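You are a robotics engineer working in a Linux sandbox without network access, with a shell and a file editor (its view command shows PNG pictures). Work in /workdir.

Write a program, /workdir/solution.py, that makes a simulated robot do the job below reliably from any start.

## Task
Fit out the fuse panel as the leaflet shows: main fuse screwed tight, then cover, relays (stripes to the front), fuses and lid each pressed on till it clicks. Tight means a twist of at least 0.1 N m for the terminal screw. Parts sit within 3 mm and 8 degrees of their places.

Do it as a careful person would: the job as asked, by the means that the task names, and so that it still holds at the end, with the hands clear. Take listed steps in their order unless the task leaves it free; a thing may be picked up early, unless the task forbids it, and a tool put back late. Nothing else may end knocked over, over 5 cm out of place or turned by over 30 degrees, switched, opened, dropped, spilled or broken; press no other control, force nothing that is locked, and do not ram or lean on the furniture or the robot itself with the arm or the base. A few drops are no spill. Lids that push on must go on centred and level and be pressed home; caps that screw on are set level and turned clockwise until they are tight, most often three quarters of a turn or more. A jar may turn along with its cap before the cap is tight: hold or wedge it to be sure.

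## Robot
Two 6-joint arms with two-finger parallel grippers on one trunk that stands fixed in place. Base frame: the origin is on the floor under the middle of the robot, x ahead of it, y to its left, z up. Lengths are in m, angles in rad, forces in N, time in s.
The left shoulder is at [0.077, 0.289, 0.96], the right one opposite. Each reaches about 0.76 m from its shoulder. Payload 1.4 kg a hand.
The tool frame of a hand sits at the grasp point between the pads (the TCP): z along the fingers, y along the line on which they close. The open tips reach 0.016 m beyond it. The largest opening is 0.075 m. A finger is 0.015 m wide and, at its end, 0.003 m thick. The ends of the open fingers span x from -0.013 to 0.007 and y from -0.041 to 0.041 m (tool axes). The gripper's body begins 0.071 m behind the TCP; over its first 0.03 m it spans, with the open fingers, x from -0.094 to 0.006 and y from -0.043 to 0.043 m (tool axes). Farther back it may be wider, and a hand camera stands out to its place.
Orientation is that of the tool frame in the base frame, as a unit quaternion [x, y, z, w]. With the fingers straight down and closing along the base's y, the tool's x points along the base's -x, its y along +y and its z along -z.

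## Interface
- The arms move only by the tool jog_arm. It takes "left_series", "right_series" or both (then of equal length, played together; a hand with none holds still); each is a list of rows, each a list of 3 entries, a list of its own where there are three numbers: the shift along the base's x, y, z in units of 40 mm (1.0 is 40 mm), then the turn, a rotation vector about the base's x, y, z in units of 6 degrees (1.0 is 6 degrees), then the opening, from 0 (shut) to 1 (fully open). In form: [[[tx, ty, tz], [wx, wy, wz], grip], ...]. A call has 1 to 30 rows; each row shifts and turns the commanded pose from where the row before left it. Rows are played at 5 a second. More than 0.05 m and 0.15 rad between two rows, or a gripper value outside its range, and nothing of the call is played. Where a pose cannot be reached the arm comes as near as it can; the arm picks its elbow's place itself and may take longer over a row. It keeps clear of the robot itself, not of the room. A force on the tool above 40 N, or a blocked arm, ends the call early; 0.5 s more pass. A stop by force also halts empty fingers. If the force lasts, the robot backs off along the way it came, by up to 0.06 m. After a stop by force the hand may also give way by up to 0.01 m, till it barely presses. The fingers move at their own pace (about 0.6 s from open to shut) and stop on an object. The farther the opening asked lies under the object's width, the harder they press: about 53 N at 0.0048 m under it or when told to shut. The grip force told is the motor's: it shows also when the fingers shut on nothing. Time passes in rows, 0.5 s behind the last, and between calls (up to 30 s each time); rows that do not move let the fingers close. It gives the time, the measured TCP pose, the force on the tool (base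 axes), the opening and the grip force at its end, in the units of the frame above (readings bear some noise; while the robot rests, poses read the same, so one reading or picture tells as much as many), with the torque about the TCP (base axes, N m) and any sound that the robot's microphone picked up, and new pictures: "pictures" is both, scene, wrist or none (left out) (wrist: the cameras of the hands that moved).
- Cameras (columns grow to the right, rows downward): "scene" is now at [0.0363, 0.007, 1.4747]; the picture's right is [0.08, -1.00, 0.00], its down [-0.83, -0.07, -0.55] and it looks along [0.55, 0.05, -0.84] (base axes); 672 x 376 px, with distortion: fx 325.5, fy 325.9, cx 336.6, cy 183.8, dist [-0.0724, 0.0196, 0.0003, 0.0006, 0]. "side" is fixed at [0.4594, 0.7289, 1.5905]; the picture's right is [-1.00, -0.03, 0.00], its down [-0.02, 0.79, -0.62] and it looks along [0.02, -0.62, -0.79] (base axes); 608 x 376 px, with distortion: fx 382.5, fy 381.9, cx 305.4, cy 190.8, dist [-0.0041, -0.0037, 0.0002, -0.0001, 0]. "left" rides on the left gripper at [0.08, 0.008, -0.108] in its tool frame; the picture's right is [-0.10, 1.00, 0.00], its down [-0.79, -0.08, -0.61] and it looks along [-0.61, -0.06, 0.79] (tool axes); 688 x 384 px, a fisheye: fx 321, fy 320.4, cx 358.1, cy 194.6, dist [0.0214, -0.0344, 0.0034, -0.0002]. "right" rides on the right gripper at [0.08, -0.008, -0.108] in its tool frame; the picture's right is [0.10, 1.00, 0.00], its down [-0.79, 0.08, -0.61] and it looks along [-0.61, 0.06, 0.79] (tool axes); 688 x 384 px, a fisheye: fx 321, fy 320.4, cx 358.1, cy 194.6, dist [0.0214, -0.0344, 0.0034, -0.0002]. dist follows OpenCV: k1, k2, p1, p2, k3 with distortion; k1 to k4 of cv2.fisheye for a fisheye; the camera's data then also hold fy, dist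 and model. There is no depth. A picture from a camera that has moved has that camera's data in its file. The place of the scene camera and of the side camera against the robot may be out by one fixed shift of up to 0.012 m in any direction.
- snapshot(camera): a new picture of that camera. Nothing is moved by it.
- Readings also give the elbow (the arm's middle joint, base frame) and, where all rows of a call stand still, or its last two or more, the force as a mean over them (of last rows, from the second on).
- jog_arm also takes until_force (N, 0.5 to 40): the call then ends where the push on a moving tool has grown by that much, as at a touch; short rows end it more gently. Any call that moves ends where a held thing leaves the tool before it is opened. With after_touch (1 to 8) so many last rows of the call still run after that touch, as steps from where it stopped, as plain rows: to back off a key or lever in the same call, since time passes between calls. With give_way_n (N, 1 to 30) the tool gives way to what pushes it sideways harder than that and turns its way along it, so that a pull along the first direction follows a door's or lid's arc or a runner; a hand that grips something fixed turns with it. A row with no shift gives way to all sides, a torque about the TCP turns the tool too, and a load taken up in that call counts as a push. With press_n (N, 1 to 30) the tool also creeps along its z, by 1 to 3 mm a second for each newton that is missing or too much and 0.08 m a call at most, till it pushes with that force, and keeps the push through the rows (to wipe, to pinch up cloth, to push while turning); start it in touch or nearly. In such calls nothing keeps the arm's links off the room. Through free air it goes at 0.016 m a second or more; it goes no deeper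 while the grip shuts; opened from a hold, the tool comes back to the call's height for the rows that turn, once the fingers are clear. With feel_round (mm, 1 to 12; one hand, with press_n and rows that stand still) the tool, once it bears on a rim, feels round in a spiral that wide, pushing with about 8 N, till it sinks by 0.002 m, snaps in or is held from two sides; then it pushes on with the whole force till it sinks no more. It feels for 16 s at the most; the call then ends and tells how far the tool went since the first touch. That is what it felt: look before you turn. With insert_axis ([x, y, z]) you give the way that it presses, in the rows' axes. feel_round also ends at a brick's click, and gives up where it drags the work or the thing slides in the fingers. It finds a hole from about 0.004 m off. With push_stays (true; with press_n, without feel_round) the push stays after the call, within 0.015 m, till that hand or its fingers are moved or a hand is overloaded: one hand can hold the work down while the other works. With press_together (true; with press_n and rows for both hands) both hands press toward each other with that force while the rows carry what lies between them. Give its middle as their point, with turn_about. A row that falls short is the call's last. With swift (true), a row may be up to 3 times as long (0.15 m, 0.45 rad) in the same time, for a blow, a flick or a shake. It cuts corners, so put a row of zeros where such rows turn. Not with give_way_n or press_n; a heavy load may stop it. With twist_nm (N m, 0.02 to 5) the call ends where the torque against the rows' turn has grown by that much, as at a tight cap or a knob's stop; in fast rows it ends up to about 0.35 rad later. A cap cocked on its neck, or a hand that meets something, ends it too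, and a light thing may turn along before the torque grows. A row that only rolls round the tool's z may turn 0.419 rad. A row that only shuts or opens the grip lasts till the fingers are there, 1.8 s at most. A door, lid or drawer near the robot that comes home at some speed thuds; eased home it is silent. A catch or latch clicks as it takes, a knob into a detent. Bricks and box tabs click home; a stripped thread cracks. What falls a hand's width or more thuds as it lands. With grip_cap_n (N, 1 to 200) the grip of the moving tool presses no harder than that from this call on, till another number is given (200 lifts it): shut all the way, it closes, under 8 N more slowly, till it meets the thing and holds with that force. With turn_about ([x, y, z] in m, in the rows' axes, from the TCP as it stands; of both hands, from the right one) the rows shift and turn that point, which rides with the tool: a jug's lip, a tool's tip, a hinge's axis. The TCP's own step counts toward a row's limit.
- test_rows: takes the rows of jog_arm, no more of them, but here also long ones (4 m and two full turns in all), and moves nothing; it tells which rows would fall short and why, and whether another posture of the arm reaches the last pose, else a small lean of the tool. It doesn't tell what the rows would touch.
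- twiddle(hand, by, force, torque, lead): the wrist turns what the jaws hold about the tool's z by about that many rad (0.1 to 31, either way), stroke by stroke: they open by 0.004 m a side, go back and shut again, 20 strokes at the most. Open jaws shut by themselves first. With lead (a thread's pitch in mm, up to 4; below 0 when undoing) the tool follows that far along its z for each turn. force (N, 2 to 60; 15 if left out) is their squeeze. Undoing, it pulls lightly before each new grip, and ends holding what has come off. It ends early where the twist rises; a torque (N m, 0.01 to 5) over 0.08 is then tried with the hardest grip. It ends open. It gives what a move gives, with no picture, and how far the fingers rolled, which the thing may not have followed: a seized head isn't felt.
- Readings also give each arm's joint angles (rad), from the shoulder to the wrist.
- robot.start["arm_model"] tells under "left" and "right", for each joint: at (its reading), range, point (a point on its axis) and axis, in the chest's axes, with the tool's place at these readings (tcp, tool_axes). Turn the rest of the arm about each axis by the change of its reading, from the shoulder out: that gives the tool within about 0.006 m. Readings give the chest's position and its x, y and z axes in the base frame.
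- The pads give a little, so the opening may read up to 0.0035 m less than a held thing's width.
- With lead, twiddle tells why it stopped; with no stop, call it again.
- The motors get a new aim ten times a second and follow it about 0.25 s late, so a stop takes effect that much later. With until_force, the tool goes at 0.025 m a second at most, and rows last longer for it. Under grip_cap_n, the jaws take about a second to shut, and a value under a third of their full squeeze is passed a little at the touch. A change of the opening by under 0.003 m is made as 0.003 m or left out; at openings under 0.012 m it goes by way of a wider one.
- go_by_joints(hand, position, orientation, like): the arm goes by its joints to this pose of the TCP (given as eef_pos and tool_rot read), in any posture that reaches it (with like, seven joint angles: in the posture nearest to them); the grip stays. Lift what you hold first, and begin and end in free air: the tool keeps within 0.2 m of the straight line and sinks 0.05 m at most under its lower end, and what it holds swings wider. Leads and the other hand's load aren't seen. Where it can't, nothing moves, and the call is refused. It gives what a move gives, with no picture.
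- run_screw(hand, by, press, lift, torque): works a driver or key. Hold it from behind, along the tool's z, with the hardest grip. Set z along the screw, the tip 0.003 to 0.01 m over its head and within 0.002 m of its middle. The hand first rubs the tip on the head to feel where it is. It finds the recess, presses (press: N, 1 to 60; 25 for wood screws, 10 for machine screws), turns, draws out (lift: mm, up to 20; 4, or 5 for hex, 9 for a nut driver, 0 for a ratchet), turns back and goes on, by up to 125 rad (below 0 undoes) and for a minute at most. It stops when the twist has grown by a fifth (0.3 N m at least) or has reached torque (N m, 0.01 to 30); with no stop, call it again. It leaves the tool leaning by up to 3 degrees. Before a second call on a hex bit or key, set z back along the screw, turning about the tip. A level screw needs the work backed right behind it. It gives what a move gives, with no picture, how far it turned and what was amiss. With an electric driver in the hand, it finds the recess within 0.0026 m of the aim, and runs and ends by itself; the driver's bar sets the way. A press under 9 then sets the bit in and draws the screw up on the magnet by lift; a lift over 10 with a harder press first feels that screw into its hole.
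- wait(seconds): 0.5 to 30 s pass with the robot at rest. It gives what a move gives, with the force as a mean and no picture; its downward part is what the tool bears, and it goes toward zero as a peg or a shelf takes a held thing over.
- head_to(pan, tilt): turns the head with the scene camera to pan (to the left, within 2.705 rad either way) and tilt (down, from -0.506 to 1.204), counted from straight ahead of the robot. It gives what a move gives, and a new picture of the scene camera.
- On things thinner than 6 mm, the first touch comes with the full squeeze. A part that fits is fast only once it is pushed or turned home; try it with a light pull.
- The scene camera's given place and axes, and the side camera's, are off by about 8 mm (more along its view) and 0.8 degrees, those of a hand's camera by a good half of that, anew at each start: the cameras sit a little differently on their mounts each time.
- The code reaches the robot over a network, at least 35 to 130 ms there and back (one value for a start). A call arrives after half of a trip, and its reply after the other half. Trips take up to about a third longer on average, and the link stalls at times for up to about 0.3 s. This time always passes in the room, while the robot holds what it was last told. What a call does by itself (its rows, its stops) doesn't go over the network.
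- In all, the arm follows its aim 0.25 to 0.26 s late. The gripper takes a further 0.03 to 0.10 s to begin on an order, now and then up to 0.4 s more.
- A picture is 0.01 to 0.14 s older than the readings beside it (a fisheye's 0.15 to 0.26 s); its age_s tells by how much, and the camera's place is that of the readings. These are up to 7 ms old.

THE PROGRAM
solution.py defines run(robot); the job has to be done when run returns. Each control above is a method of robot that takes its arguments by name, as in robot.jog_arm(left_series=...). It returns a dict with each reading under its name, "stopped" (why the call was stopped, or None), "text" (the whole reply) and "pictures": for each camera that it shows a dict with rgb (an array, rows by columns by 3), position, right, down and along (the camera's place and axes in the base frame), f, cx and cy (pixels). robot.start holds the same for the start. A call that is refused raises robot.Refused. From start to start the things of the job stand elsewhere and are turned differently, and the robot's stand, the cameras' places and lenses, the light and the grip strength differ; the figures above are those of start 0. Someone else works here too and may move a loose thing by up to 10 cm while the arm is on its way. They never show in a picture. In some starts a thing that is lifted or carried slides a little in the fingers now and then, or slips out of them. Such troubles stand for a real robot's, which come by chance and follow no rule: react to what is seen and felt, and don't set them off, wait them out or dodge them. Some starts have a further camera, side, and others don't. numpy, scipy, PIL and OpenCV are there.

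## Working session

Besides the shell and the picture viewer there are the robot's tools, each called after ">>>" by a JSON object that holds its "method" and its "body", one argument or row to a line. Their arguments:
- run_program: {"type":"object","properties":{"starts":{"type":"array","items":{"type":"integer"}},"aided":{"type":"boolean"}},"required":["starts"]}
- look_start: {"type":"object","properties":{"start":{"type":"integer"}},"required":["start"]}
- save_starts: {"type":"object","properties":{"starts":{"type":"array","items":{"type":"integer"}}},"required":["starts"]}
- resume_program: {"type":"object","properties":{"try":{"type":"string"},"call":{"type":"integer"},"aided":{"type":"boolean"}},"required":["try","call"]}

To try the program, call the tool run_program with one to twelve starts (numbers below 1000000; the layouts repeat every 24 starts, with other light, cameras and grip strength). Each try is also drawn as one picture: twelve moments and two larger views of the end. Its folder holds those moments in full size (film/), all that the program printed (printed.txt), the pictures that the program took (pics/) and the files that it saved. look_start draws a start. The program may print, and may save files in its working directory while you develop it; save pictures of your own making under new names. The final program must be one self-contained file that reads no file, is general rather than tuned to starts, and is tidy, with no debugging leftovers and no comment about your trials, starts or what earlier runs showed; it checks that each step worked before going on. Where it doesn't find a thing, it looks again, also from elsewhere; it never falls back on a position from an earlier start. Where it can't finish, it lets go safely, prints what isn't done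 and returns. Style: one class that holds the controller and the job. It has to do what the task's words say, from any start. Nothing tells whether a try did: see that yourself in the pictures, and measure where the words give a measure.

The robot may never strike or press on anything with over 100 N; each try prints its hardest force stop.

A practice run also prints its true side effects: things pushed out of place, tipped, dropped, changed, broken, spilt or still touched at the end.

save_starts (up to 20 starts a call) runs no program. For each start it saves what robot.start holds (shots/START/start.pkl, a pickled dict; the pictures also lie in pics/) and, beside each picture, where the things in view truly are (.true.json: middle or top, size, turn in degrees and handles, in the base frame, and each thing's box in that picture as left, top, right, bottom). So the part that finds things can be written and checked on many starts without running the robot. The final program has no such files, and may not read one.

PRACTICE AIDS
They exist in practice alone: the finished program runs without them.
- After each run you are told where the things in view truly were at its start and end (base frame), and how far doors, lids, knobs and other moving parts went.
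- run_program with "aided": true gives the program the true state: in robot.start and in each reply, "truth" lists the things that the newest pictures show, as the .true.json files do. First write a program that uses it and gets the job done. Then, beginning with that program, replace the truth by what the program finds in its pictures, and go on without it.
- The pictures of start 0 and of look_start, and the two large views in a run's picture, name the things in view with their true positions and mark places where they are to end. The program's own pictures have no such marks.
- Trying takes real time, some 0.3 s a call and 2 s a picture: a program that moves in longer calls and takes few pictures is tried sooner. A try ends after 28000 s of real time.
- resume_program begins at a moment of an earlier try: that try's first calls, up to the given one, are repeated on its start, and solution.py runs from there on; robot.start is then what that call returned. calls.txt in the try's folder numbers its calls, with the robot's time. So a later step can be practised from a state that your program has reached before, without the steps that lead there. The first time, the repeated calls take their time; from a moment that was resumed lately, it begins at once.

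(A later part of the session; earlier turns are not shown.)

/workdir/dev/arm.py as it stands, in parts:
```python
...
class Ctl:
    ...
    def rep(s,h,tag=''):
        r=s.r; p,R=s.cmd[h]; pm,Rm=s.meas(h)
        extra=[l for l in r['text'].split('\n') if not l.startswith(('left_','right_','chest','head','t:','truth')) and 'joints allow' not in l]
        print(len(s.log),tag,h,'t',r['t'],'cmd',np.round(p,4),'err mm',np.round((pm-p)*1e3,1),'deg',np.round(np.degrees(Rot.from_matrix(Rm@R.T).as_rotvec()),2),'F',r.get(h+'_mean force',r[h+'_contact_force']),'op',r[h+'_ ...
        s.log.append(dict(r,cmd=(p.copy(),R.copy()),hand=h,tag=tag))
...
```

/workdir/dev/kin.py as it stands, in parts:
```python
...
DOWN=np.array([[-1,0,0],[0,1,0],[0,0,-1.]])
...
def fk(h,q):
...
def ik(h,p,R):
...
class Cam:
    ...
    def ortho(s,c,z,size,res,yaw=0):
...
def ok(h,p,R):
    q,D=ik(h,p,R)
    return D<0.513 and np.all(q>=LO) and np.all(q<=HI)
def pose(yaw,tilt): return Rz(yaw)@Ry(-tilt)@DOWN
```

View /workdir/tmp/a.png

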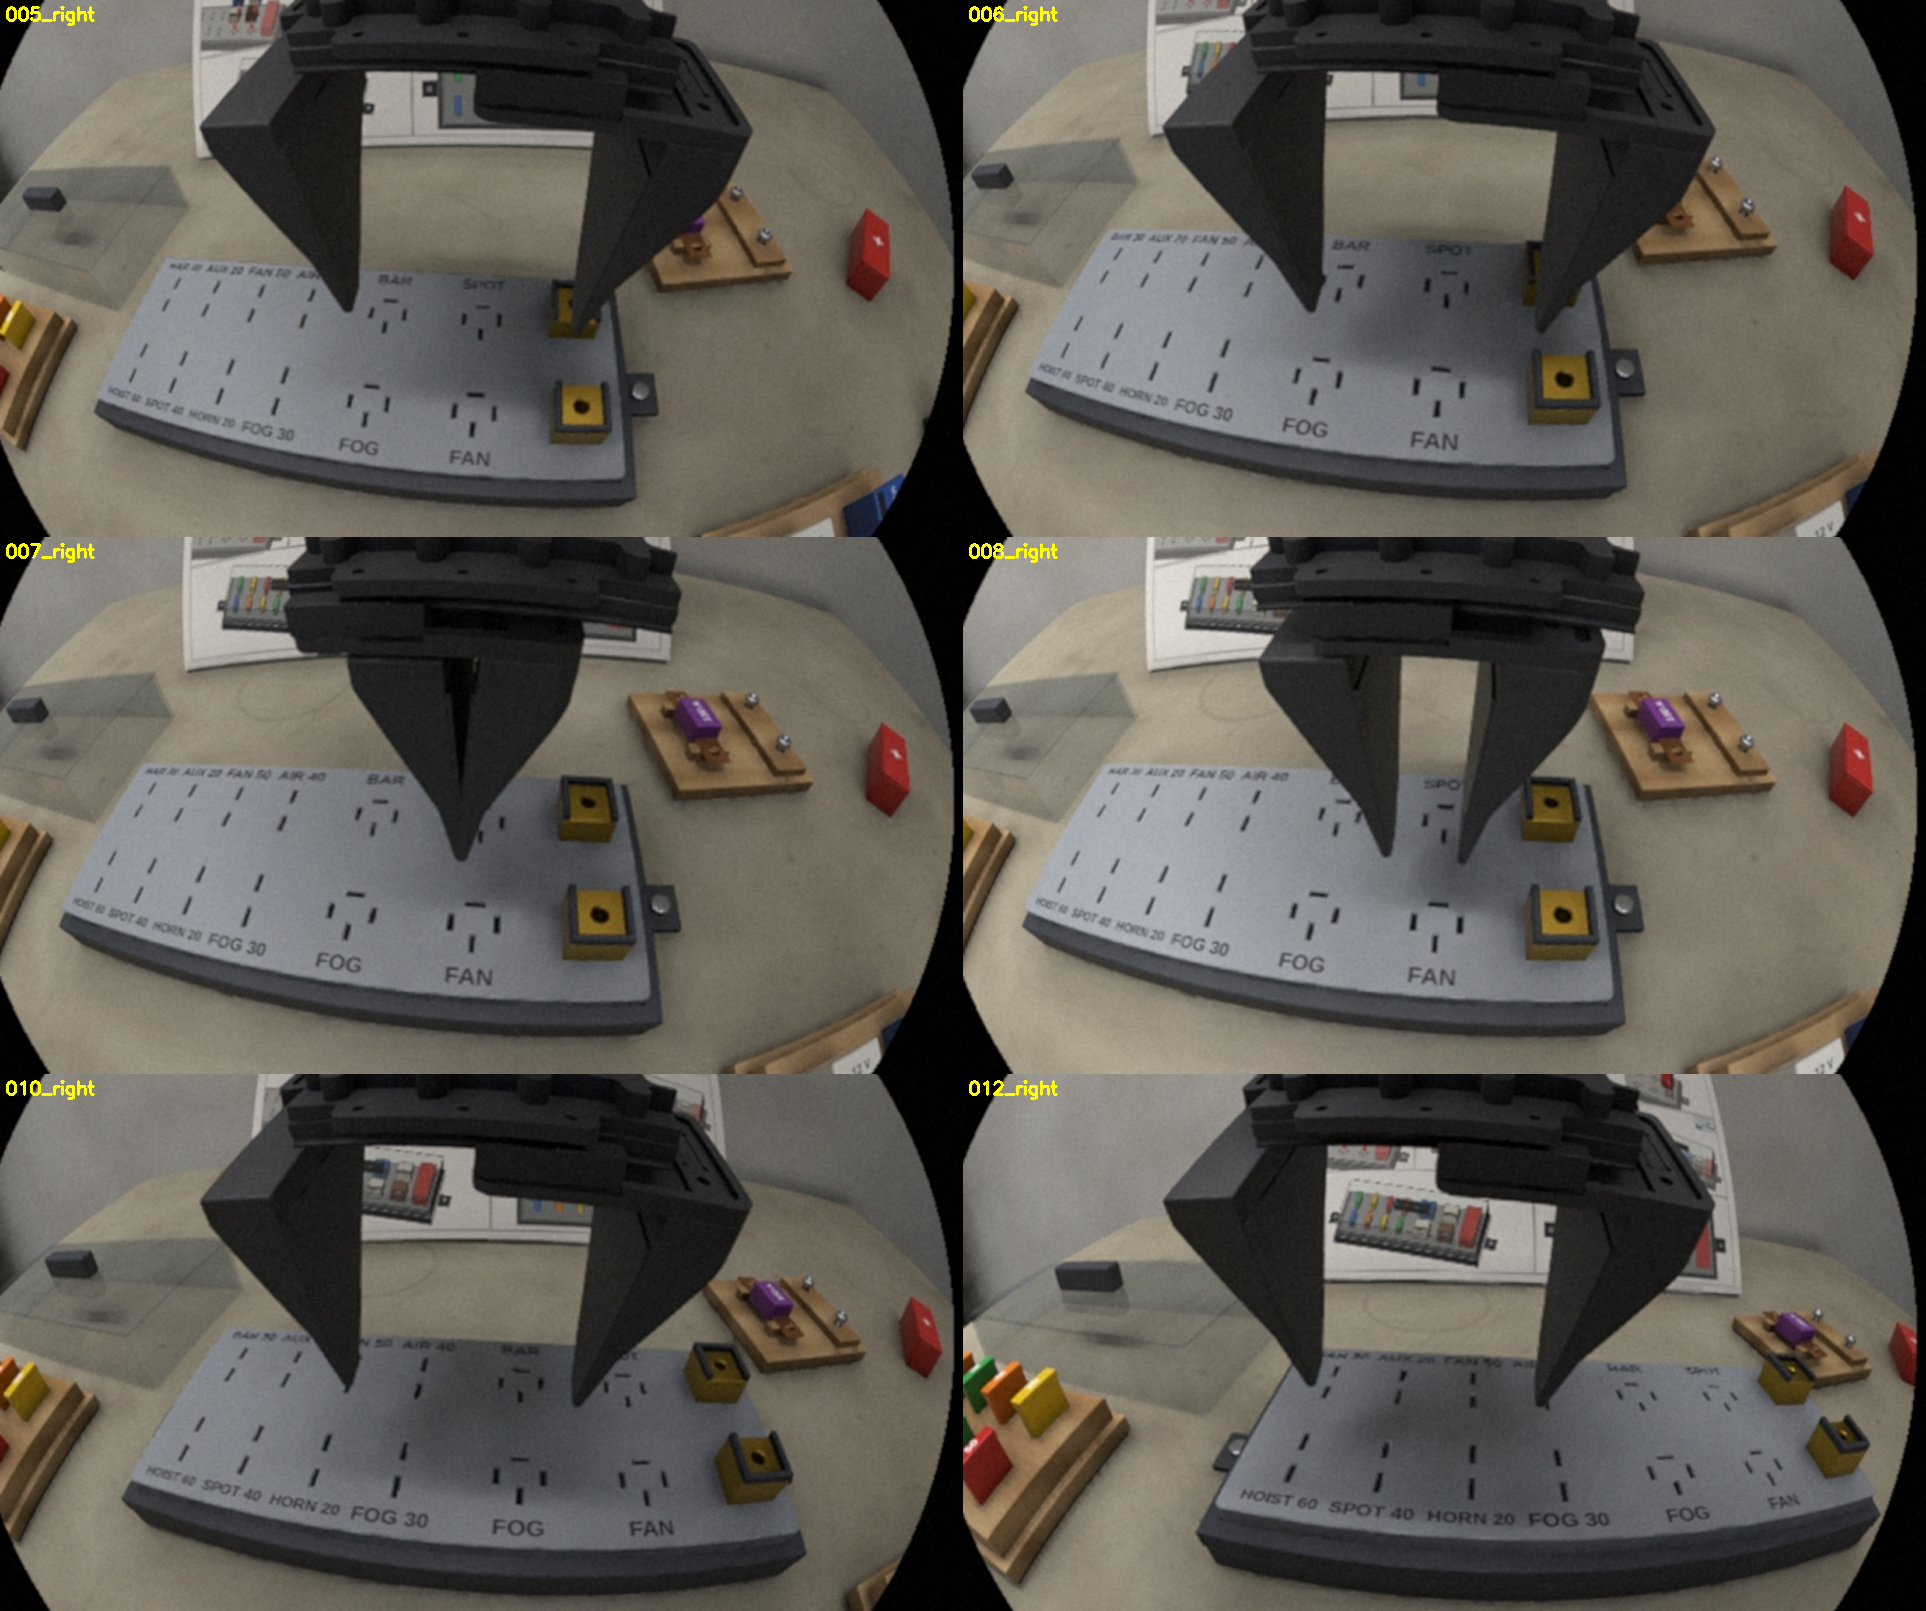

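View /workdir/tmp/mm.png

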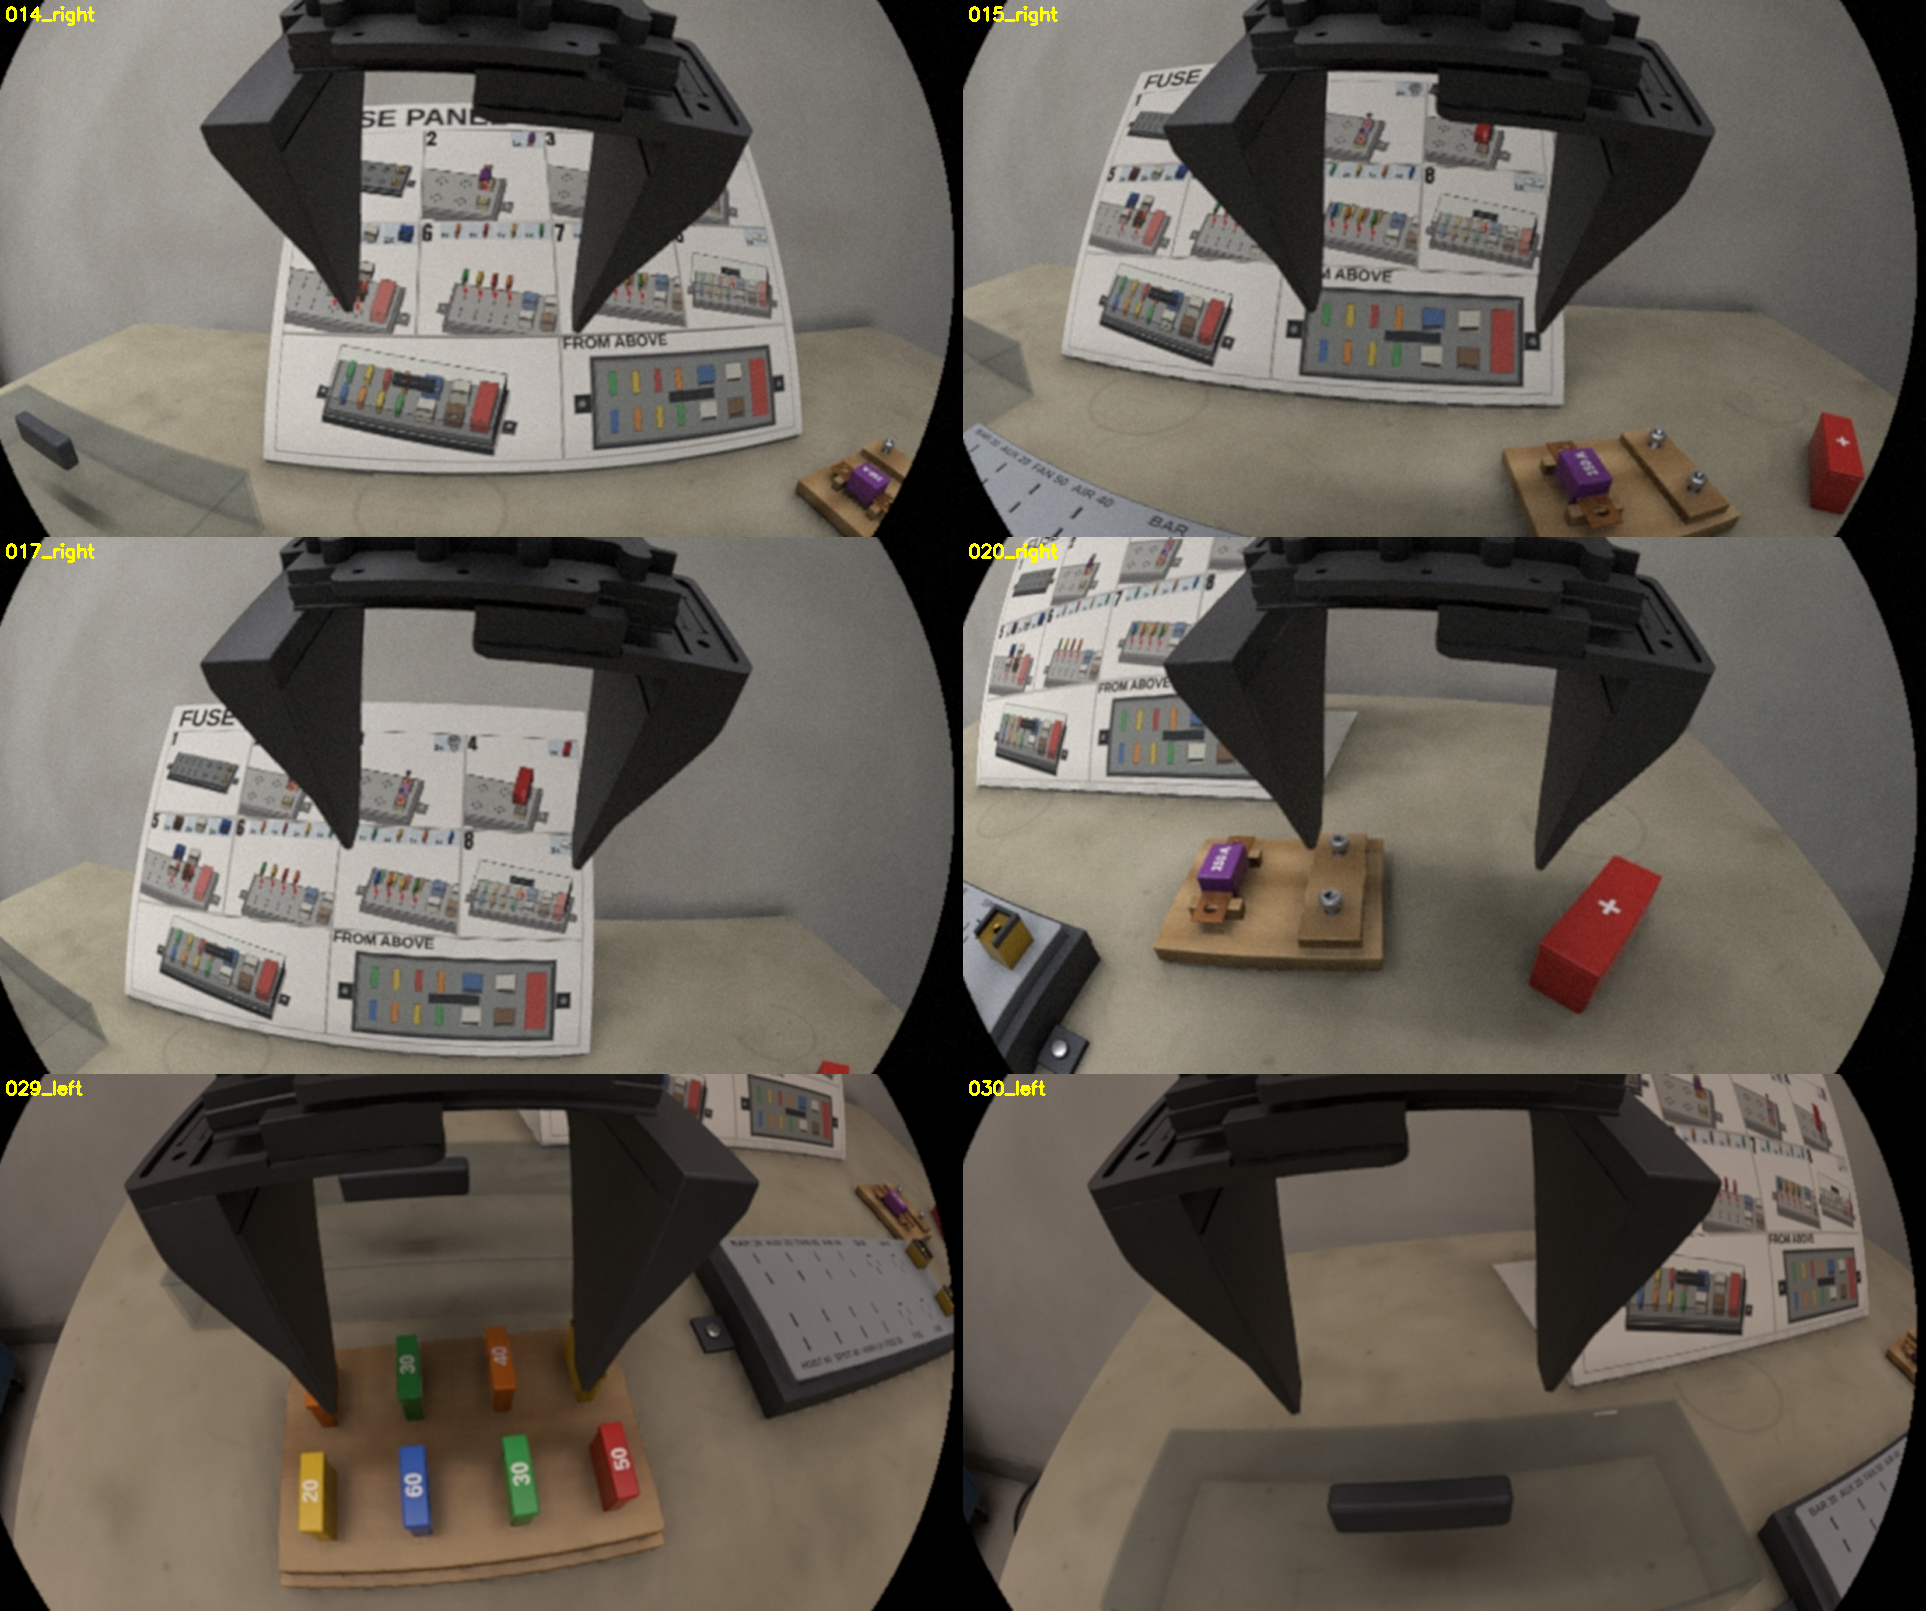

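```bash
cd /workdir; cat > dev/io_.py <<'E'
import json, cv2, numpy as np, pickle, glob
from kin import *
def load(d,n):
    c=json.load(open(f'{d}/pics/{n}.json')); c['rgb']=cv2.imread(f'{d}/pics/{n}.png')[:,:,::-1].copy(); return Cam(c)
def save(p,im): cv2.imwrite(p,np.ascontiguousarray(np.clip(im,0,255).astype(np.uint8)[...,::-1] if im.ndim==3 else np.clip(im,0,255).astype(np.uint8)))
E
cat > tmp/t4.py <<'E'
import sys; sys.path.insert(0,'/workdir/dev')
from io_ import *
d='runs/005_start16'
ims=[load(d,n).ortho((0.45,0.0),0.762,(0.16,0.36),0.0004) for n in('007_right','010_right','002_right','013_right')]
save('tmp/a.png',np.vstack([np.hstack(ims[:2]),np.hstack(ims[2:])])*1.3)
E
python3 tmp/t4.py
```

```text
(no output)
```

View /workdir/tmp/a.png

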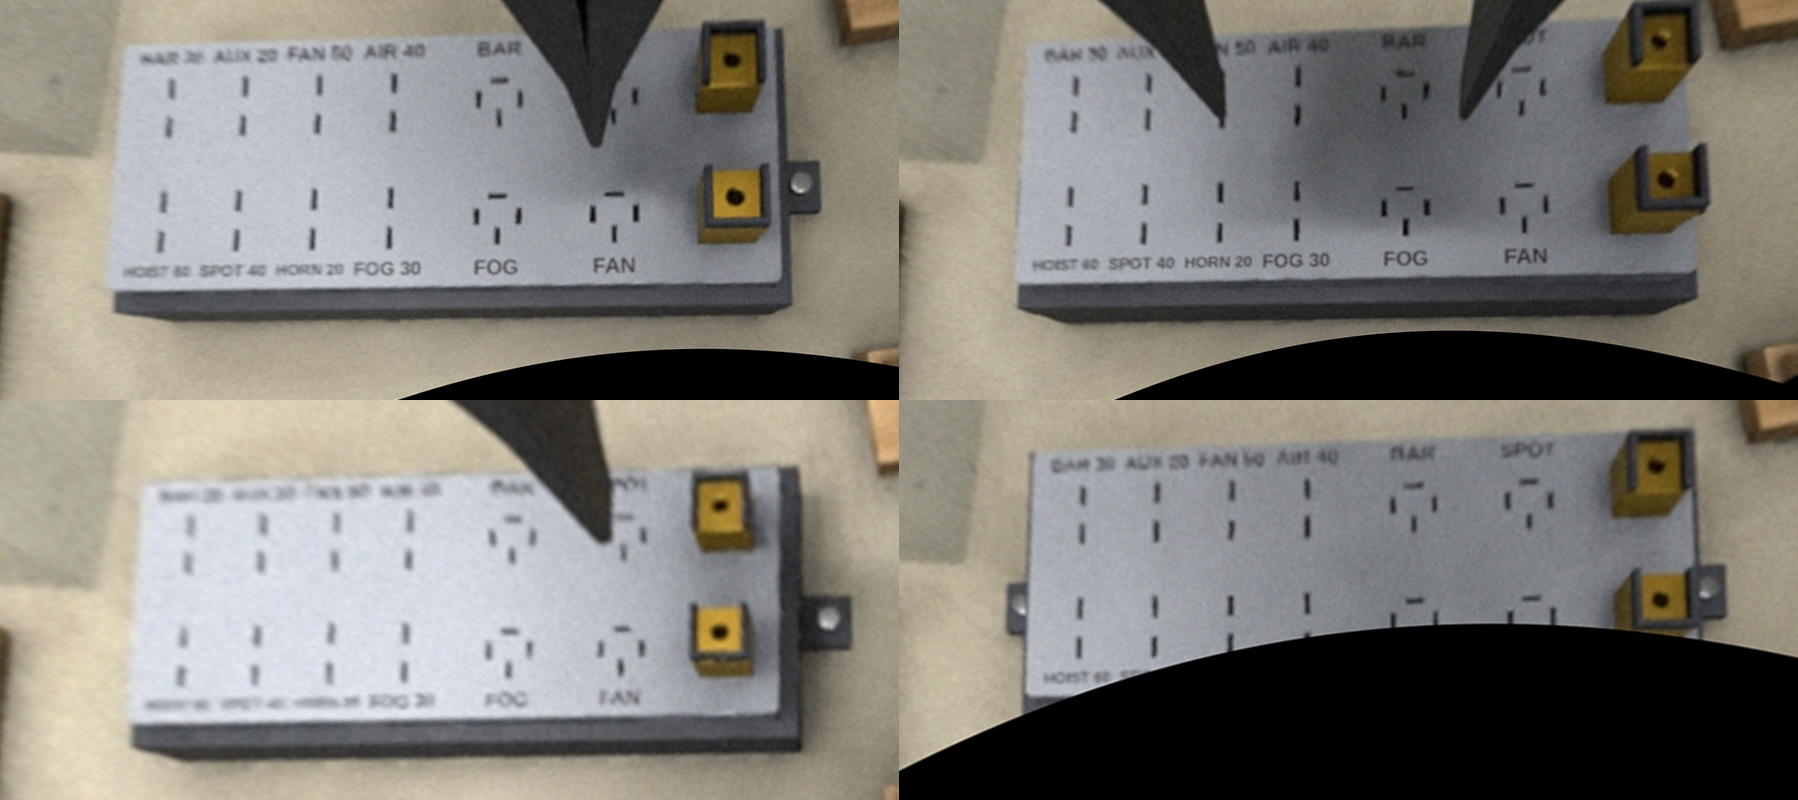

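```bash
cd /workdir; cat >> dev/arm.py <<'E'
def jmove(s,h,p,R,pic=None,hold=2,tag=''):
    """joint-space path"""
    p0,R0=s.cmd[h]; q0,_=ik(h,p0,R0); q1,_=ik(h,p,R)
    n=2
    while True:
        P=[(p0,R0)]+[fk(h,q0+(q1-q0)*i/n) for i in range(1,n)]+[(np.array(p,float),R)]
        ds=[b[0]-a[0] for a,b in zip(P,P[1:])]; ws=[Rot.from_matrix(b[1]@a[1].T).as_rotvec() for a,b in zip(P,P[1:])]
        if max(map(np.linalg.norm,ds))<0.035 and max(map(np.linalg.norm,ws))<0.13: break
        n+=1
    g=s.g[h]
    rows=[[list(d/0.04),list(w/np.radians(6)),g] for d,w in zip(ds,ws)]+[[[0,0,0],[0,0,0],g]]*hold
    while rows:
        k={h+'_series':rows[:30]}; rows=rows[30:]
        if pic and not rows: k['pictures']=pic
        s.r=s.robot.jog_arm(**k)
    s.cmd[h]=[np.array(p,float),R]; s.rep(h,tag)
    return s.r
Ctl.jmove=jmove
E
cat > solution.py <<'E'
import sys; sys.path.insert(0,'/workdir/dev')
from arm import *
def run(robot):
    c=Ctl(robot); m=c.move
    mf=[t for t in robot.start['truth'] if t['name']=='main fuse'][0]['centre']
    C={0.581:(0.446,0.0),0.762:(0.607,0.0),0.595:(0.53,0.05)}[mf[0]]
    rng=np.random.default_rng(1)
    park={'left':([0.27,0.45,0.97],DOWN),'right':([0.27,-0.45,0.97],DOWN)}
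    try:
        for h in park: c.jmove(h,*park[h])
        c.r=robot.head_to(pan=0,tilt=0.95); c.rep('left')
        for h,sg in(('right',1),('left',-1)):
            for g in(1,0.5,0): m(h,g=g,hold=5,pic='wrist',tag='fing')
            c.jmove(h,[0.42,-sg*0.2,0.93],pose(0,15))
            n=0
            while n<22:
                p=np.array([C[0]+rng.uniform(-0.04,0.04),C[1]-sg*rng.uniform(-0.03,0.11),rng.choice([0.82,0.83,0.85,0.9])])
                R=pose(sg*rng.uniform(-35,70),rng.uniform(0,45))
                if not ok(h,p,R) or (p+R@[0.08,0,-0.108])[2]<0.85: continue
                c.jmove(h,p,R,pic='wrist',tag='cal'); n+=1
            c.jmove(h,[0.42,-sg*0.2,0.93],pose(0,15))
            c.jmove(h,*park[h])
    finally: c.save()
E
```

```text
(no output)
```

>>> {"method": "run_program", "body": {
  "starts": [16,1,10],
  "aided": true
}}

```text
start 16: the program ran to its end; ended at 132 s after 59 calls; force stops 0; side effects: none; picture: runs/006_start16/film.png
truly, at the start (base frame, m): main fuse middle [0.581, -0.187, 0.763], turned -81.0 degrees; green fuse middle [0.44, 0.332, 0.771], turned -91.0 degrees; yellow fuse middle [0.393, 0.369, 0.771], turned -91.0 degrees; red fuse middle [0.391, 0.261, 0.771], turned -91.0 degrees; orange fuse middle [0.439, 0.296, 0.771], turned -91.0 degrees; blue fuse middle [0.392, 0.333, 0.771], turned -91.0 degrees; orange fuse middle [0.441, 0.368, 0.771], turned -91.0 degrees; yellow fuse middle [0.439, 0.26, 0.771], turned -91.0 degrees; green fuse middle [0.391, 0.297, 0.771], turned -91.0 degrees; blue relay middle [0.372, -0.259, 0.773], turned -172.0 degrees; white relay middle [0.312, -0.206, 0.773], turned -82.0 degrees; white relay middle [0.363, -0.199, 0.773], turned -82.0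 degrees; brown relay middle [0.32, -0.266, 0.773], turned 8.0 degrees; terminal screw middle [0.611, -0.241, 0.76], turned -81.0 degrees; terminal cover middle [0.571, -0.374, 0.755], turned 52.0 degrees; fuse panel lid middle [0.555, 0.327, 0.772], turned -95.0 degrees
truly, at the end (base frame, m): main fuse middle [0.581, -0.187, 0.763], turned -81.0 degrees; green fuse middle [0.44, 0.332, 0.771], turned -91.0 degrees; yellow fuse middle [0.393, 0.369, 0.771], turned -91.0 degrees; red fuse middle [0.391, 0.261, 0.771], turned -91.0 degrees; orange fuse middle [0.439, 0.296, 0.771], turned -91.0 degrees; blue fuse middle [0.392, 0.333, 0.771], turned -91.0 degrees; orange fuse middle [0.441, 0.368, 0.771], turned -91.0 degrees; yellow fuse middle [0.439, 0.26, 0.771], turned -91.0 degrees; green fuse middle [0.391, 0.297, 0.771], turned -91.0 degrees; blue relay middle [0.372, -0.259, 0.773], turned -172.0 degrees; white relay middle [0.312, -0.206, 0.773], turned -82.0 degrees; white relay middle [0.363, -0.199, 0.773], turned -82.0 degrees; brown relay middle [0.32, -0.266, 0.773], turned 8.0 degrees; terminal screw middle [0.611, -0.241, 0.76], turned -81.0 degrees; terminal cover middle [0.571, -0.374, 0.755], turned 52.0 degrees; fuse panel lid middle [0.555, 0.327, 0.772], turned -95.0 degrees
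 0.23] F [1.73, -1.19, -0.71] op 0.0 40.6  
40 cal left t 91.0 cmd [0.4641 0.0211 0.83  ] err mm [ 1.  -0.2  0.7] deg [ 0.02 -0.22 -0.21] F [-1.66, 0.98, -0.05] op 0.0 40.8  
41 cal left t 92.3 cmd [ 0.4148 -0.0015  0.83  ] err mm [-0.3 -1.3  0.8] deg [ 0.12  0.07 -0.15] F [-0.63, 0.48, -0.47] op 0.0 40.3  
42 cal left t 95.0 cmd [0.4521 0.106  0.83  ] err mm [-0.4  1.2 -1.2] deg [0.24 0.08 0.29] F [1.75, -0.66, -0.16] op 0.0 40.8  
43 cal left t 96.5 cmd [0.4667 0.0536 0.83  ] err mm [0.8 0.1 0.3] deg [-0.11 -0.23 -0.08] F [-0.17, 0.42, 0.11] op 0.0 40.8  
44 cal left t 99.1 cmd [0.4122 0.0384 0.9   ] err mm [ 0.5  0.5 -0.4] deg [-0.06 -0.15 -0.24] F [-0.27, 0.46, 0.35] op 0.0 41.1  
45 cal left t 101.9 cmd [0.4465 0.0799 0.9   ] err mm [-0.3  0.5 -0.5] deg [ 0.14 -0.05  0.21] F [-0.36, 0.11, -0.35] op 0.0 40.9  
46 cal left t 104.1 cmd [0.4179 0.1051 0.83  ] err mm [-0.5  0.7  1.5] deg [-0.05  0.05 -0.34] F [0.27, -0.33, 0.4] op 0.0 40.8  
47 cal left t 106.1 cmd [0.4246 0.0878 0.85  ] err mm [-1.1  0.4 -1.1] deg [ 0.2   0.23 -0.02] F [1.22, -0.78, -0.29] op 0.0 41.3  
48 cal left t 107.8 cmd [0.456  0.0671 0.85  ] err mm [1.1 0.7 0.6] deg [ 0.07 -0.39  0.  ] F [-1.2, 0.62, 0.19] op 0.0 40.4  
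49 cal left t 111.0 cmd [ 0.4813 -0.0018  0.85  ] err mm [0.5 0.7 1.4] deg [ 0.16 -0.18  0.32] F [-1.31, 0.84, 0.04] op 0.0 40.4  
50 cal left t 114.0 cmd [0.4348 0.0598 0.85  ] err mm [-0.3  0.8 -0.7] deg [-0.2   0.06 -0.36] F [1.97, -1.23, -0.38] op 0.0 40.7  
51 cal left t 116.8 cmd [0.4073 0.0391 0.83  ] err mm [ 1.8 -0.3  0.3] deg [ 0.25 -0.39  0.14] F [-0.94, 0.46, 0.17] op 0.0 40.5  
52 cal left t 120.2 cmd [0.4303 0.1099 0.82  ] err mm [ 0.  -0.9 -0.2] deg [ 0.24  0.08 -0.11] F [1.24, -0.9, -0.52] op 0.0 40.8  
53 cal left t 121.6 cmd [0.4545 0.0828 0.85  ] err mm [ 0.3 -1.1  1.1] deg [-0.23 -0.56  0.26] F [-1.08, 0.41, 0.37] op 0.0 40.7  
54 cal left t 122.9 cmd [0.4081 0.0326 0.85  ] err mm [ 2.4 -0.1  2.1] deg [-0.05 -0.34 -0.05] F [-1.66, 1.48, 0.02] op 0.0 40.8  
55 cal left t 124.3 cmd [0.4162 0.0012 0.82  ] err mm [0.4 0.2 1.7] deg [-0.06  0.06 -0.08] F [0.42, -0.5, 0.05] op 0.0 41.1  
56 cal left t 126.5 cmd [0.4544 0.0906 0.85  ] err mm [ 0.1  0.1 -0.9] deg [0.15 0.05 0.35] F [-0.52, 0.13, -0.66] op 0.0 40.7  
57  left t 128.7 cmd [0.42 0.2  0.93] err mm [-0.9 -1.  -1.3] deg [ 0.03  0.07 -0.23] F [0.24, 0.17, -0.71] op 0.0 40.7  
58  left t 131.7 cmd [0.27 0.45 0.97] err mm [-0.3  1.6 -0.2] deg [ 0.34 -0.11  0.11] F [1.03, 0.9, 0.06] op 0.0 40.5

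start 1: the program ran to its end; ended at 119 s after 59 calls; force stops 0; side effects: none; picture: runs/006_start1/film.png
truly, at the start (base frame, m): main fuse middle [0.762, -0.164, 0.763], turned -107.0 degrees; green fuse middle [0.527, 0.325, 0.771], turned -108.0 degrees; yellow fuse middle [0.493, 0.375, 0.771], turned -108.0 degrees; red fuse middle [0.459, 0.272, 0.771], turned -108.0 degrees; orange fuse middle [0.516, 0.291, 0.771], turned -108.0 degrees; blue fuse middle [0.482, 0.341, 0.771], turned -108.0 degrees; orange fuse middle [0.539, 0.359, 0.771], turned -108.0 degrees; yellow fuse middle [0.504, 0.257, 0.771], turned -108.0 degrees; green fuse middle [0.47, 0.306, 0.771], turned -108.0 degrees; blue relay middle [0.536, -0.233, 0.773], turned -144.0 degrees; white relay middle [0.459, -0.215, 0.773], turned -54.0 degrees; white relay middle [0.501, -0.184, 0.773], turned -54.0 degrees; brown relay middle [0.494, -0.264, 0.773], turned 36.0 degrees; terminal screw middle [0.724, -0.213, 0.76], turned -107.0 degrees; terminal screw middle [0.766, -0.226, 0.76], turned -107.0 degrees; terminal cover middle [0.678, -0.324, 0.755], turned -112.0 degrees
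truly, at the end (base frame, m): main fuse middle [0.762, -0.164, 0.763], turned -107.0 degrees; green fuse middle [0.527, 0.325, 0.771], turned -108.0 degrees; yellow fuse middle [0.493, 0.375, 0.771], turned -108.0 degrees; red fuse middle [0.459, 0.272, 0.771], turned -108.0 degrees; orange fuse middle [0.516, 0.291, 0.771], turned -108.0 degrees; blue fuse middle [0.482, 0.341, 0.771], turned -108.0 degrees; orange fuse middle [0.539, 0.359, 0.771], turned -108.0 degrees; yellow fuse middle [0.504, 0.257, 0.771], turned -108.0 degrees; green fuse middle [0.47, 0.306, 0.771], turned -108.0 degrees; blue relay middle [0.536, -0.233, 0.773], turned -144.0 degrees; white relay middle [0.459, -0.215, 0.773], turned -54.0 degrees; white relay middle [0.501, -0.184, 0.773], turned -54.0 degrees; brown relay middle [0.494, -0.264, 0.773], turned 36.0 degrees; terminal screw middle [0.724, -0.213, 0.76], turned -107.0 degrees; terminal screw middle [0.766, -0.226, 0.76], turned -107.0 degrees; terminal cover middle [0.678, -0.324, 0.755], turned -112.0 degrees
.48 -0.34] F [-2.17, 1.01, -0.19] op 0.0 38.8  
40 cal left t 83.3 cmd [0.635  0.0696 0.85  ] err mm [-0.1  1.  -2.2] deg [0.17 0.04 0.08] F [3.49, -1.25, -0.11] op 0.0 38.8  
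41 cal left t 84.9 cmd [0.6105 0.0545 0.83  ] err mm [ 0.1  0.  -1.8] deg [-0.1   0.1  -0.38] F [2.41, -1.49, -0.68] op 0.0 38.5  
42 cal left t 86.3 cmd [0.6339 0.1007 0.85  ] err mm [ 2.5  1.  -0.2] deg [-0.06 -0.44  0.09] F [-3.2, 1.27, 0.24] op 0.0 38.6  
43 cal left t 88.8 cmd [ 0.5804 -0.0195  0.83  ] err mm [2.  0.6 1.1] deg [ 0.03 -0.15  0.19] F [-2.82, 1.49, 0.19] op 0.0 39.3  
44 cal left t 90.6 cmd [0.5825 0.0979 0.82  ] err mm [ 1.3  1.1 -3.4] deg [ 0.26  0.35 -0.35] F [2.2, -0.42, -0.48] op 0.0 38.2  
45 cal left t 92.0 cmd [0.5674 0.0416 0.85  ] err mm [ 3.  -0.8  3.1] deg [-0.35 -0.38 -0.26] F [-2.08, 0.63, 0.44] op 0.0 38.4  
46 cal left t 93.6 cmd [0.6354 0.0907 0.82  ] err mm [1.2 1.  3.1] deg [ 0.17 -0.27  0.02] F [-3.41, 1.47, -0.14] op 0.0 39.1  
47 cal left t 95.4 cmd [0.6047 0.0663 0.82  ] err mm [0.7 0.3 0.1] deg [ 0.06 -0.03  0.39] F [-2.24, 0.55, -0.07] op 0.0 38.6  
48 cal left t 98.8 cmd [0.6105 0.0622 0.9   ] err mm [ 0.5 -0.9 -0.5] deg [ 0.11 -0.07 -0.08] F [0.75, -0.67, 0.15] op 0.0 38.5  
49 cal left t 101.2 cmd [0.5985 0.0756 0.9   ] err mm [ 0.3 -0.4 -0.6] deg [ 0.07 -0.13  0.24] F [-1.27, 0.56, -0.48] op 0.0 38.6  
50 cal left t 102.8 cmd [0.5898 0.1036 0.85  ] err mm [ 0.5 -1.5  0.3] deg [ 0.01 -0.42 -0.19] F [0.24, -0.33, 0.56] op 0.0 38.5  
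51 cal left t 104.2 cmd [0.5925 0.0753 0.85  ] err mm [ 1.4 -1.3 -0.1] deg [-0.   -0.25 -0.13] F [3.03, -1.63, 0.03] op 0.0 38.5  
52 cal left t 105.6 cmd [0.5707 0.1031 0.83  ] err mm [-0.3 -0.4 -2.3] deg [ 0.02  0.22 -0.02] F [1.71, -0.42, -0.34] op 0.0 38.8  
53 cal left t 107.2 cmd [0.5967 0.091  0.82  ] err mm [ 0.3 -0.8  0.8] deg [-0.08 -0.1  -0.3 ] F [-1.85, 1.27, 0.17] op 0.0 38.5  
54 cal left t 109.2 cmd [0.6122 0.1012 0.83  ] err mm [ 0.8 -0.4 -2.3] deg [-0.04  0.11 -0.26] F [1.53, -0.61, -0.37] op 0.0 39.0  
55 cal left t 111.5 cmd [0.6173 0.1099 0.85  ] err mm [-0.8 -0.3 -2.2] deg [0.44 0.21 0.15] F [2.02, -1.14, -0.74] op 0.0 38.7  
56 cal left t 113.1 cmd [0.5959 0.0889 0.85  ] err mm [ 0.  -0.8 -1.1] deg [-0.11 -0.08 -0.13] F [1.18, -0.84, 0.22] op 0.0 38.8  
57  left t 115.5 cmd [0.42 0.2  0.93] err mm [ 1.2 -0.4 -1.6] deg [ 0.11 -0.06  0.01] F [1.42, -0.66, 0.34] op 0.0 38.8  
58  left t 118.6 cmd [0.27 0.45 0.97] err mm [-1.1  1.6  1.7] deg [0.11 0.23 0.  ] F [1.22, 0.9, 0.37] op 0.0 38.5

start 10: the program ran to its end; ended at 126 s after 59 calls; force stops 0; side effects: none; picture: runs/006_start10/film.png
truly, at the start (base frame, m): main fuse middle [0.595, -0.134, 0.763], turned -98.0 degrees; green fuse middle [0.427, 0.388, 0.771], turned -79.0 degrees; yellow fuse middle [0.373, 0.414, 0.771], turned -79.0 degrees; red fuse middle [0.394, 0.308, 0.771], turned -79.0 degrees; orange fuse middle [0.434, 0.353, 0.771], turned -79.0 degrees; blue fuse middle [0.38, 0.379, 0.771], turned -79.0 degrees; orange fuse middle [0.42, 0.424, 0.771], turned -79.0 degrees; yellow fuse middle [0.441, 0.318, 0.771], turned -79.0 degrees; green fuse middle [0.387, 0.344, 0.771], turned -79.0 degrees; blue relay middle [0.45, -0.227, 0.773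], turned 171.0 degrees; white relay middle [0.408, -0.159, 0.773], turned -99.0 degrees; white relay middle [0.46, -0.168, 0.773], turned -99.0 degrees; brown relay middle [0.399, -0.219, 0.773], turned -9.0 degrees; terminal cover middle [0.614, -0.292, 0.755], turned 32.0 degrees; fuse panel lid middle [0.565, 0.381, 0.772], turned -96.0 degrees; relay holder middle [0.429, -0.193, 0.753], turned -99.0 degrees
truly, at the end (base frame, m): main fuse middle [0.595, -0.134, 0.763], turned -98.0 degrees; green fuse middle [0.427, 0.388, 0.771], turned -79.0 degrees; yellow fuse middle [0.373, 0.414, 0.771], turned -79.0 degrees; red fuse middle [0.394, 0.308, 0.771], turned -79.0 degrees; orange fuse middle [0.434, 0.353, 0.771], turned -79.0 degrees; blue fuse middle [0.38, 0.379, 0.771], turned -79.0 degrees; orange fuse middle [0.42, 0.424, 0.771], turned -79.0 degrees; yellow fuse middle [0.441, 0.318, 0.771], turned -79.0 degrees; green fuse middle [0.387, 0.344, 0.771], turned -79.0 degrees; blue relay middle [0.45, -0.227, 0.773], turned 171.0 degrees; white relay middle [0.408, -0.159, 0.773], turned -99.0 degrees; white relay middle [0.46, -0.168, 0.773], turned -99.0 degrees; brown relay middle [0.399, -0.219, 0.773], turned -9.0 degrees; terminal screw middle [0.566, -0.189, 0.76], turned -98.0 degrees; terminal screw middle [0.609, -0.195, 0.76], turned -98.0 degrees; terminal cover middle [0.614, -0.292, 0.755], turned 32.0 degrees
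.21  0.03] F [0.15, -0.63, -0.02] op 0.0 45.7  
40 cal left t 88.4 cmd [0.5663 0.1315 0.83  ] err mm [-0.1  0.6 -0.6] deg [0.3  0.39 0.38] F [1.28, -0.24, -0.41] op 0.0 45.3  
41 cal left t 91.0 cmd [0.4965 0.0503 0.82  ] err mm [ 0.9 -0.6  0.7] deg [-0.04  0.05 -0.1 ] F [-1.51, 0.44, 0.59] op 0.0 45.3  
42 cal left t 93.0 cmd [0.4974 0.1548 0.82  ] err mm [ 0.7  0.7 -1. ] deg [-0.03  0.11  0.27] F [0.01, 0.04, -0.7] op 0.0 45.1  
43 cal left t 94.5 cmd [0.5006 0.0741 0.83  ] err mm [ 0.2  0.1 -0.1] deg [-0.28  0.03  0.12] F [-0.84, -0.2, -0.02] op 0.0 45.3  
44 cal left t 96.5 cmd [0.4966 0.1498 0.83  ] err mm [ 0.4 -0.4  0. ] deg [-0.11  0.05  0.04] F [-1.82, 0.7, -0.38] op 0.0 45.1  
45 cal left t 98.3 cmd [0.4991 0.0852 0.9   ] err mm [ 0.3  0.5 -1.9] deg [ 0.07  0.17 -0.24] F [1.77, -0.68, 0.37] op 0.0 45.1  
46 cal left t 100.4 cmd [0.5504 0.0292 0.85  ] err mm [ 0.3  0.5 -0.4] deg [-0.13 -0.11  0.06] F [-1.51, 0.97, -0.38] op 0.0 44.9  
47 cal left t 102.0 cmd [0.5346 0.0899 0.82  ] err mm [-0.4  1.  -2.9] deg [-0.01  0.29  0.5 ] F [1.66, -0.97, -0.5] op 0.0 45.4  
48 cal left t 103.6 cmd [0.5348 0.1068 0.9   ] err mm [-0.6 -0.3 -0.9] deg [ 0.14  0.09 -0.13] F [0.76, -0.06, 0.24] op 0.0 44.7  
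49 cal left t 105.8 cmd [0.4964 0.058  0.85  ] err mm [-1.   0.7 -0.4] deg [0.13 0.39 0.12] F [0.8, -0.58, -0.28] op 0.0 45.5  
50 cal left t 107.9 cmd [0.5545 0.1364 0.9   ] err mm [-0.3  1.1 -1. ] deg [-0.02  0.17 -0.33] F [-0.4, 0.46, 0.53] op 0.0 45.4  
51 cal left t 109.9 cmd [0.5057 0.0541 0.82  ] err mm [0.7 1.  0.7] deg [ 0.14 -0.11  0.52] F [0.67, -0.31, 0.47] op 0.0 45.5  
52 cal left t 111.9 cmd [0.563  0.0921 0.85  ] err mm [ 0.1 -0.4 -0.4] deg [-0.27  0.01 -0.12] F [-1.02, 0.12, 0.16] op 0.0 45.2  
53 cal left t 113.2 cmd [0.5406 0.0734 0.83  ] err mm [1.  0.4 0.2] deg [ 0.18 -0.17  0.23] F [0.1, -0.33, 0.34] op 0.0 45.0  
54 cal left t 115.0 cmd [0.5335 0.0799 0.85  ] err mm [ 0.6 -0.8 -2.4] deg [ 0.11  0.23 -0.12] F [1.38, -0.93, -0.03] op 0.0 45.1  
55 cal left t 118.6 cmd [0.5453 0.1366 0.9   ] err mm [ 0.4  0.4 -0.7] deg [ 0.01 -0.02  0.22] F [-1.73, 0.33, -0.51] op 0.0 45.2  
56 cal left t 121.0 cmd [0.5391 0.055  0.85  ] err mm [-0.7 -0.3  0.3] deg [-0.11  0.19 -0.17] F [-2.13, 0.83, 0.2] op 0.0 45.2  
57  left t 123.1 cmd [0.42 0.2  0.93] err mm [ 1.6 -0.4 -0.5] deg [ 0.   -0.06  0.  ] F [1.49, -0.22, 0.41] op 0.0 45.1  
58  left t 126.1 cmd [0.27 0.45 0.97] err mm [-1.1  1.8  0.3] deg [0.34 0.23 0.11] F [-0.68, 0.07, -0.32] op 0.0 44.6
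```

```bash
cd /workdir; ls runs; d=$(ls -d runs/* | tail -1); cat $d/printed.txt | cut -c1-200 | head -20; grep -c reach runs/00[678]*/printed.txt
```

```text
003_start1
004_start1
005_start16
006_start1
006_start10
006_start16
0  left t 1.4 cmd [0.27 0.45 0.97] err mm [-0.4 -0.2 -0.2] deg [0.23 0.34 0.23] F [0.53, 0.39, 0.69] op 0.0749 0.1  
1  right t 4.0 cmd [ 0.27 -0.45  0.97] err mm [ 1.3 -3.6 -0.7] deg [-0.23  0.11 -0.34] F [-0.19, 0.07, -0.07] op 0.0749 0.0  
2  left t 5.1 cmd [0.27 0.45 0.97] err mm [-0.4 -0.3 -0.3] deg [0.23 0.34 0.23] F [-0.1, 0.1, 0.3] op 0.0749 0.0  
3 fing right t 6.9 cmd [ 0.27 -0.45  0.97] err mm [ 1.4 -3.6 -0.6] deg [-0.23  0.11 -0.34] F [-0.4, 0.31, -0.31] op 0.0749 0.2  
4 fing right t 8.8 cmd [ 0.27 -0.45  0.97] err mm [ 1.2 -3.1 -0.7] deg [-0.23  0.23 -0.34] F [0.63, -0.38, 0.31] op 0.038 0.0  
5 fing right t 10.8 cmd [ 0.27 -0.45  0.97] err mm [ 1.8 -3.2 -0.7] deg [-0.23  0.23 -0.23] F [-0.9, 0.18, -0.03] op 0.0 41.3  
6  right t 13.8 cmd [ 0.42 -0.2   0.93] err mm [-1.1  1.7 -0.5] deg [0.18 0.3  0.37] F [-1.7, -0.16, -0.18] op 0.0 41.2  
7 cal right t 16.6 cmd [ 0.4469 -0.1031  0.82  ] err mm [ 0.6 -1.3  0.9] deg [-0.23 -0.09 -0.23] F [-1.61, -0.96, 0.25] op 0.0 40.8  
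8 cal right t 19.2 cmd [ 0.4399 -0.0859  0.82  ] err mm [-0.5 -0.8 -1.5] deg [-0.12  0.19 -0.01] F [1.96, 0.9, -0.43] op 0.0 41.0  
9 cal right t 20.8 cmd [ 0.4082 -0.0755  0.9   ] err mm [ 1.2  1.8 -0.2] deg [ 0.32 -0.05  0.12] F [0.71, 0.88, 0.06] op 0.0 41.0  
10 cal right t 22.6 cmd [ 0.4303 -0.0335  0.85  ] err mm [-0.6 -0.3  0.5] deg [-0.03  0.12  0.02] F [-0.3, -0.32, -0.02] op 0.0 40.7  
11 cal right t 24.1 cmd [ 0.4223 -0.0067  0.82  ] err mm [0.2 0.5 0.6] deg [ 0.08  0.24 -0.27] F [-0.42, 0.34, 0.69] op 0.0 40.9  
12 cal right t 26.6 cmd [ 0.4845 -0.1046  0.9   ] err mm [ 1.8 -1.1 -1.7] deg [-0.28 -0.   -0.46] F [-0.16, -0.34, -0.77] op 0.0 41.1  
13 cal right t 28.6 cmd [0.4282 0.0075 0.83  ] err mm [-2.  -0.8  0.3] deg [-0.09  0.08  0.17] F [-0.66, 0.03, -0.08] op 0.0 40.8  
14 cal right t 30.8 cmd [ 0.4559 -0.0787  0.9   ] err mm [ 1.   0.1 -1.5] deg [ 0.08  0.05 -0.37] F [0.99, 0.72, 0.48] op 0.0 40.8  
15 cal right t 33.8 cmd [ 0.4092 -0.044   0.9   ] err mm [-0.8  0.9  0.3] deg [ 0.31 -0.24  0.11] F [-1.65, -1.76, -0.35] op 0.0 41.3  
16 cal right t 35.6 cmd [ 0.4742 -0.053   0.83  ] err mm [ 1.2 -1.   1.9] deg [ 0.13 -0.1  -0.14] F [0.0, -0.24, 0.57] op 0.0 41.4  
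17 cal right t 37.1 cmd [ 0.4468 -0.0415  0.9   ] err mm [-0.1 -0.1 -0.9] deg [0.05 0.08 0.05] F [0.98, 0.8, -0.37] op 0.0 40.5  
18 cal right t 38.5 cmd [ 0.4607 -0.0802  0.9   ] err mm [ 0.  -2.2 -1.7] deg [-0.44 -0.05 -0.49] F [1.54, 0.72, -0.07] op 0.0 41.2  
19 cal right t 41.5 cmd [0.4213 0.0186 0.82  ] err mm [ 1.  -0.1  0.1] deg [-0.2  -0.23 -0.24] F [0.11, 0.15, 0.6] op 0.0 40.9  
runs/006_start1/printed.txt:0
runs/006_start10/printed.txt:0
runs/006_start16/printed.txt:0
```

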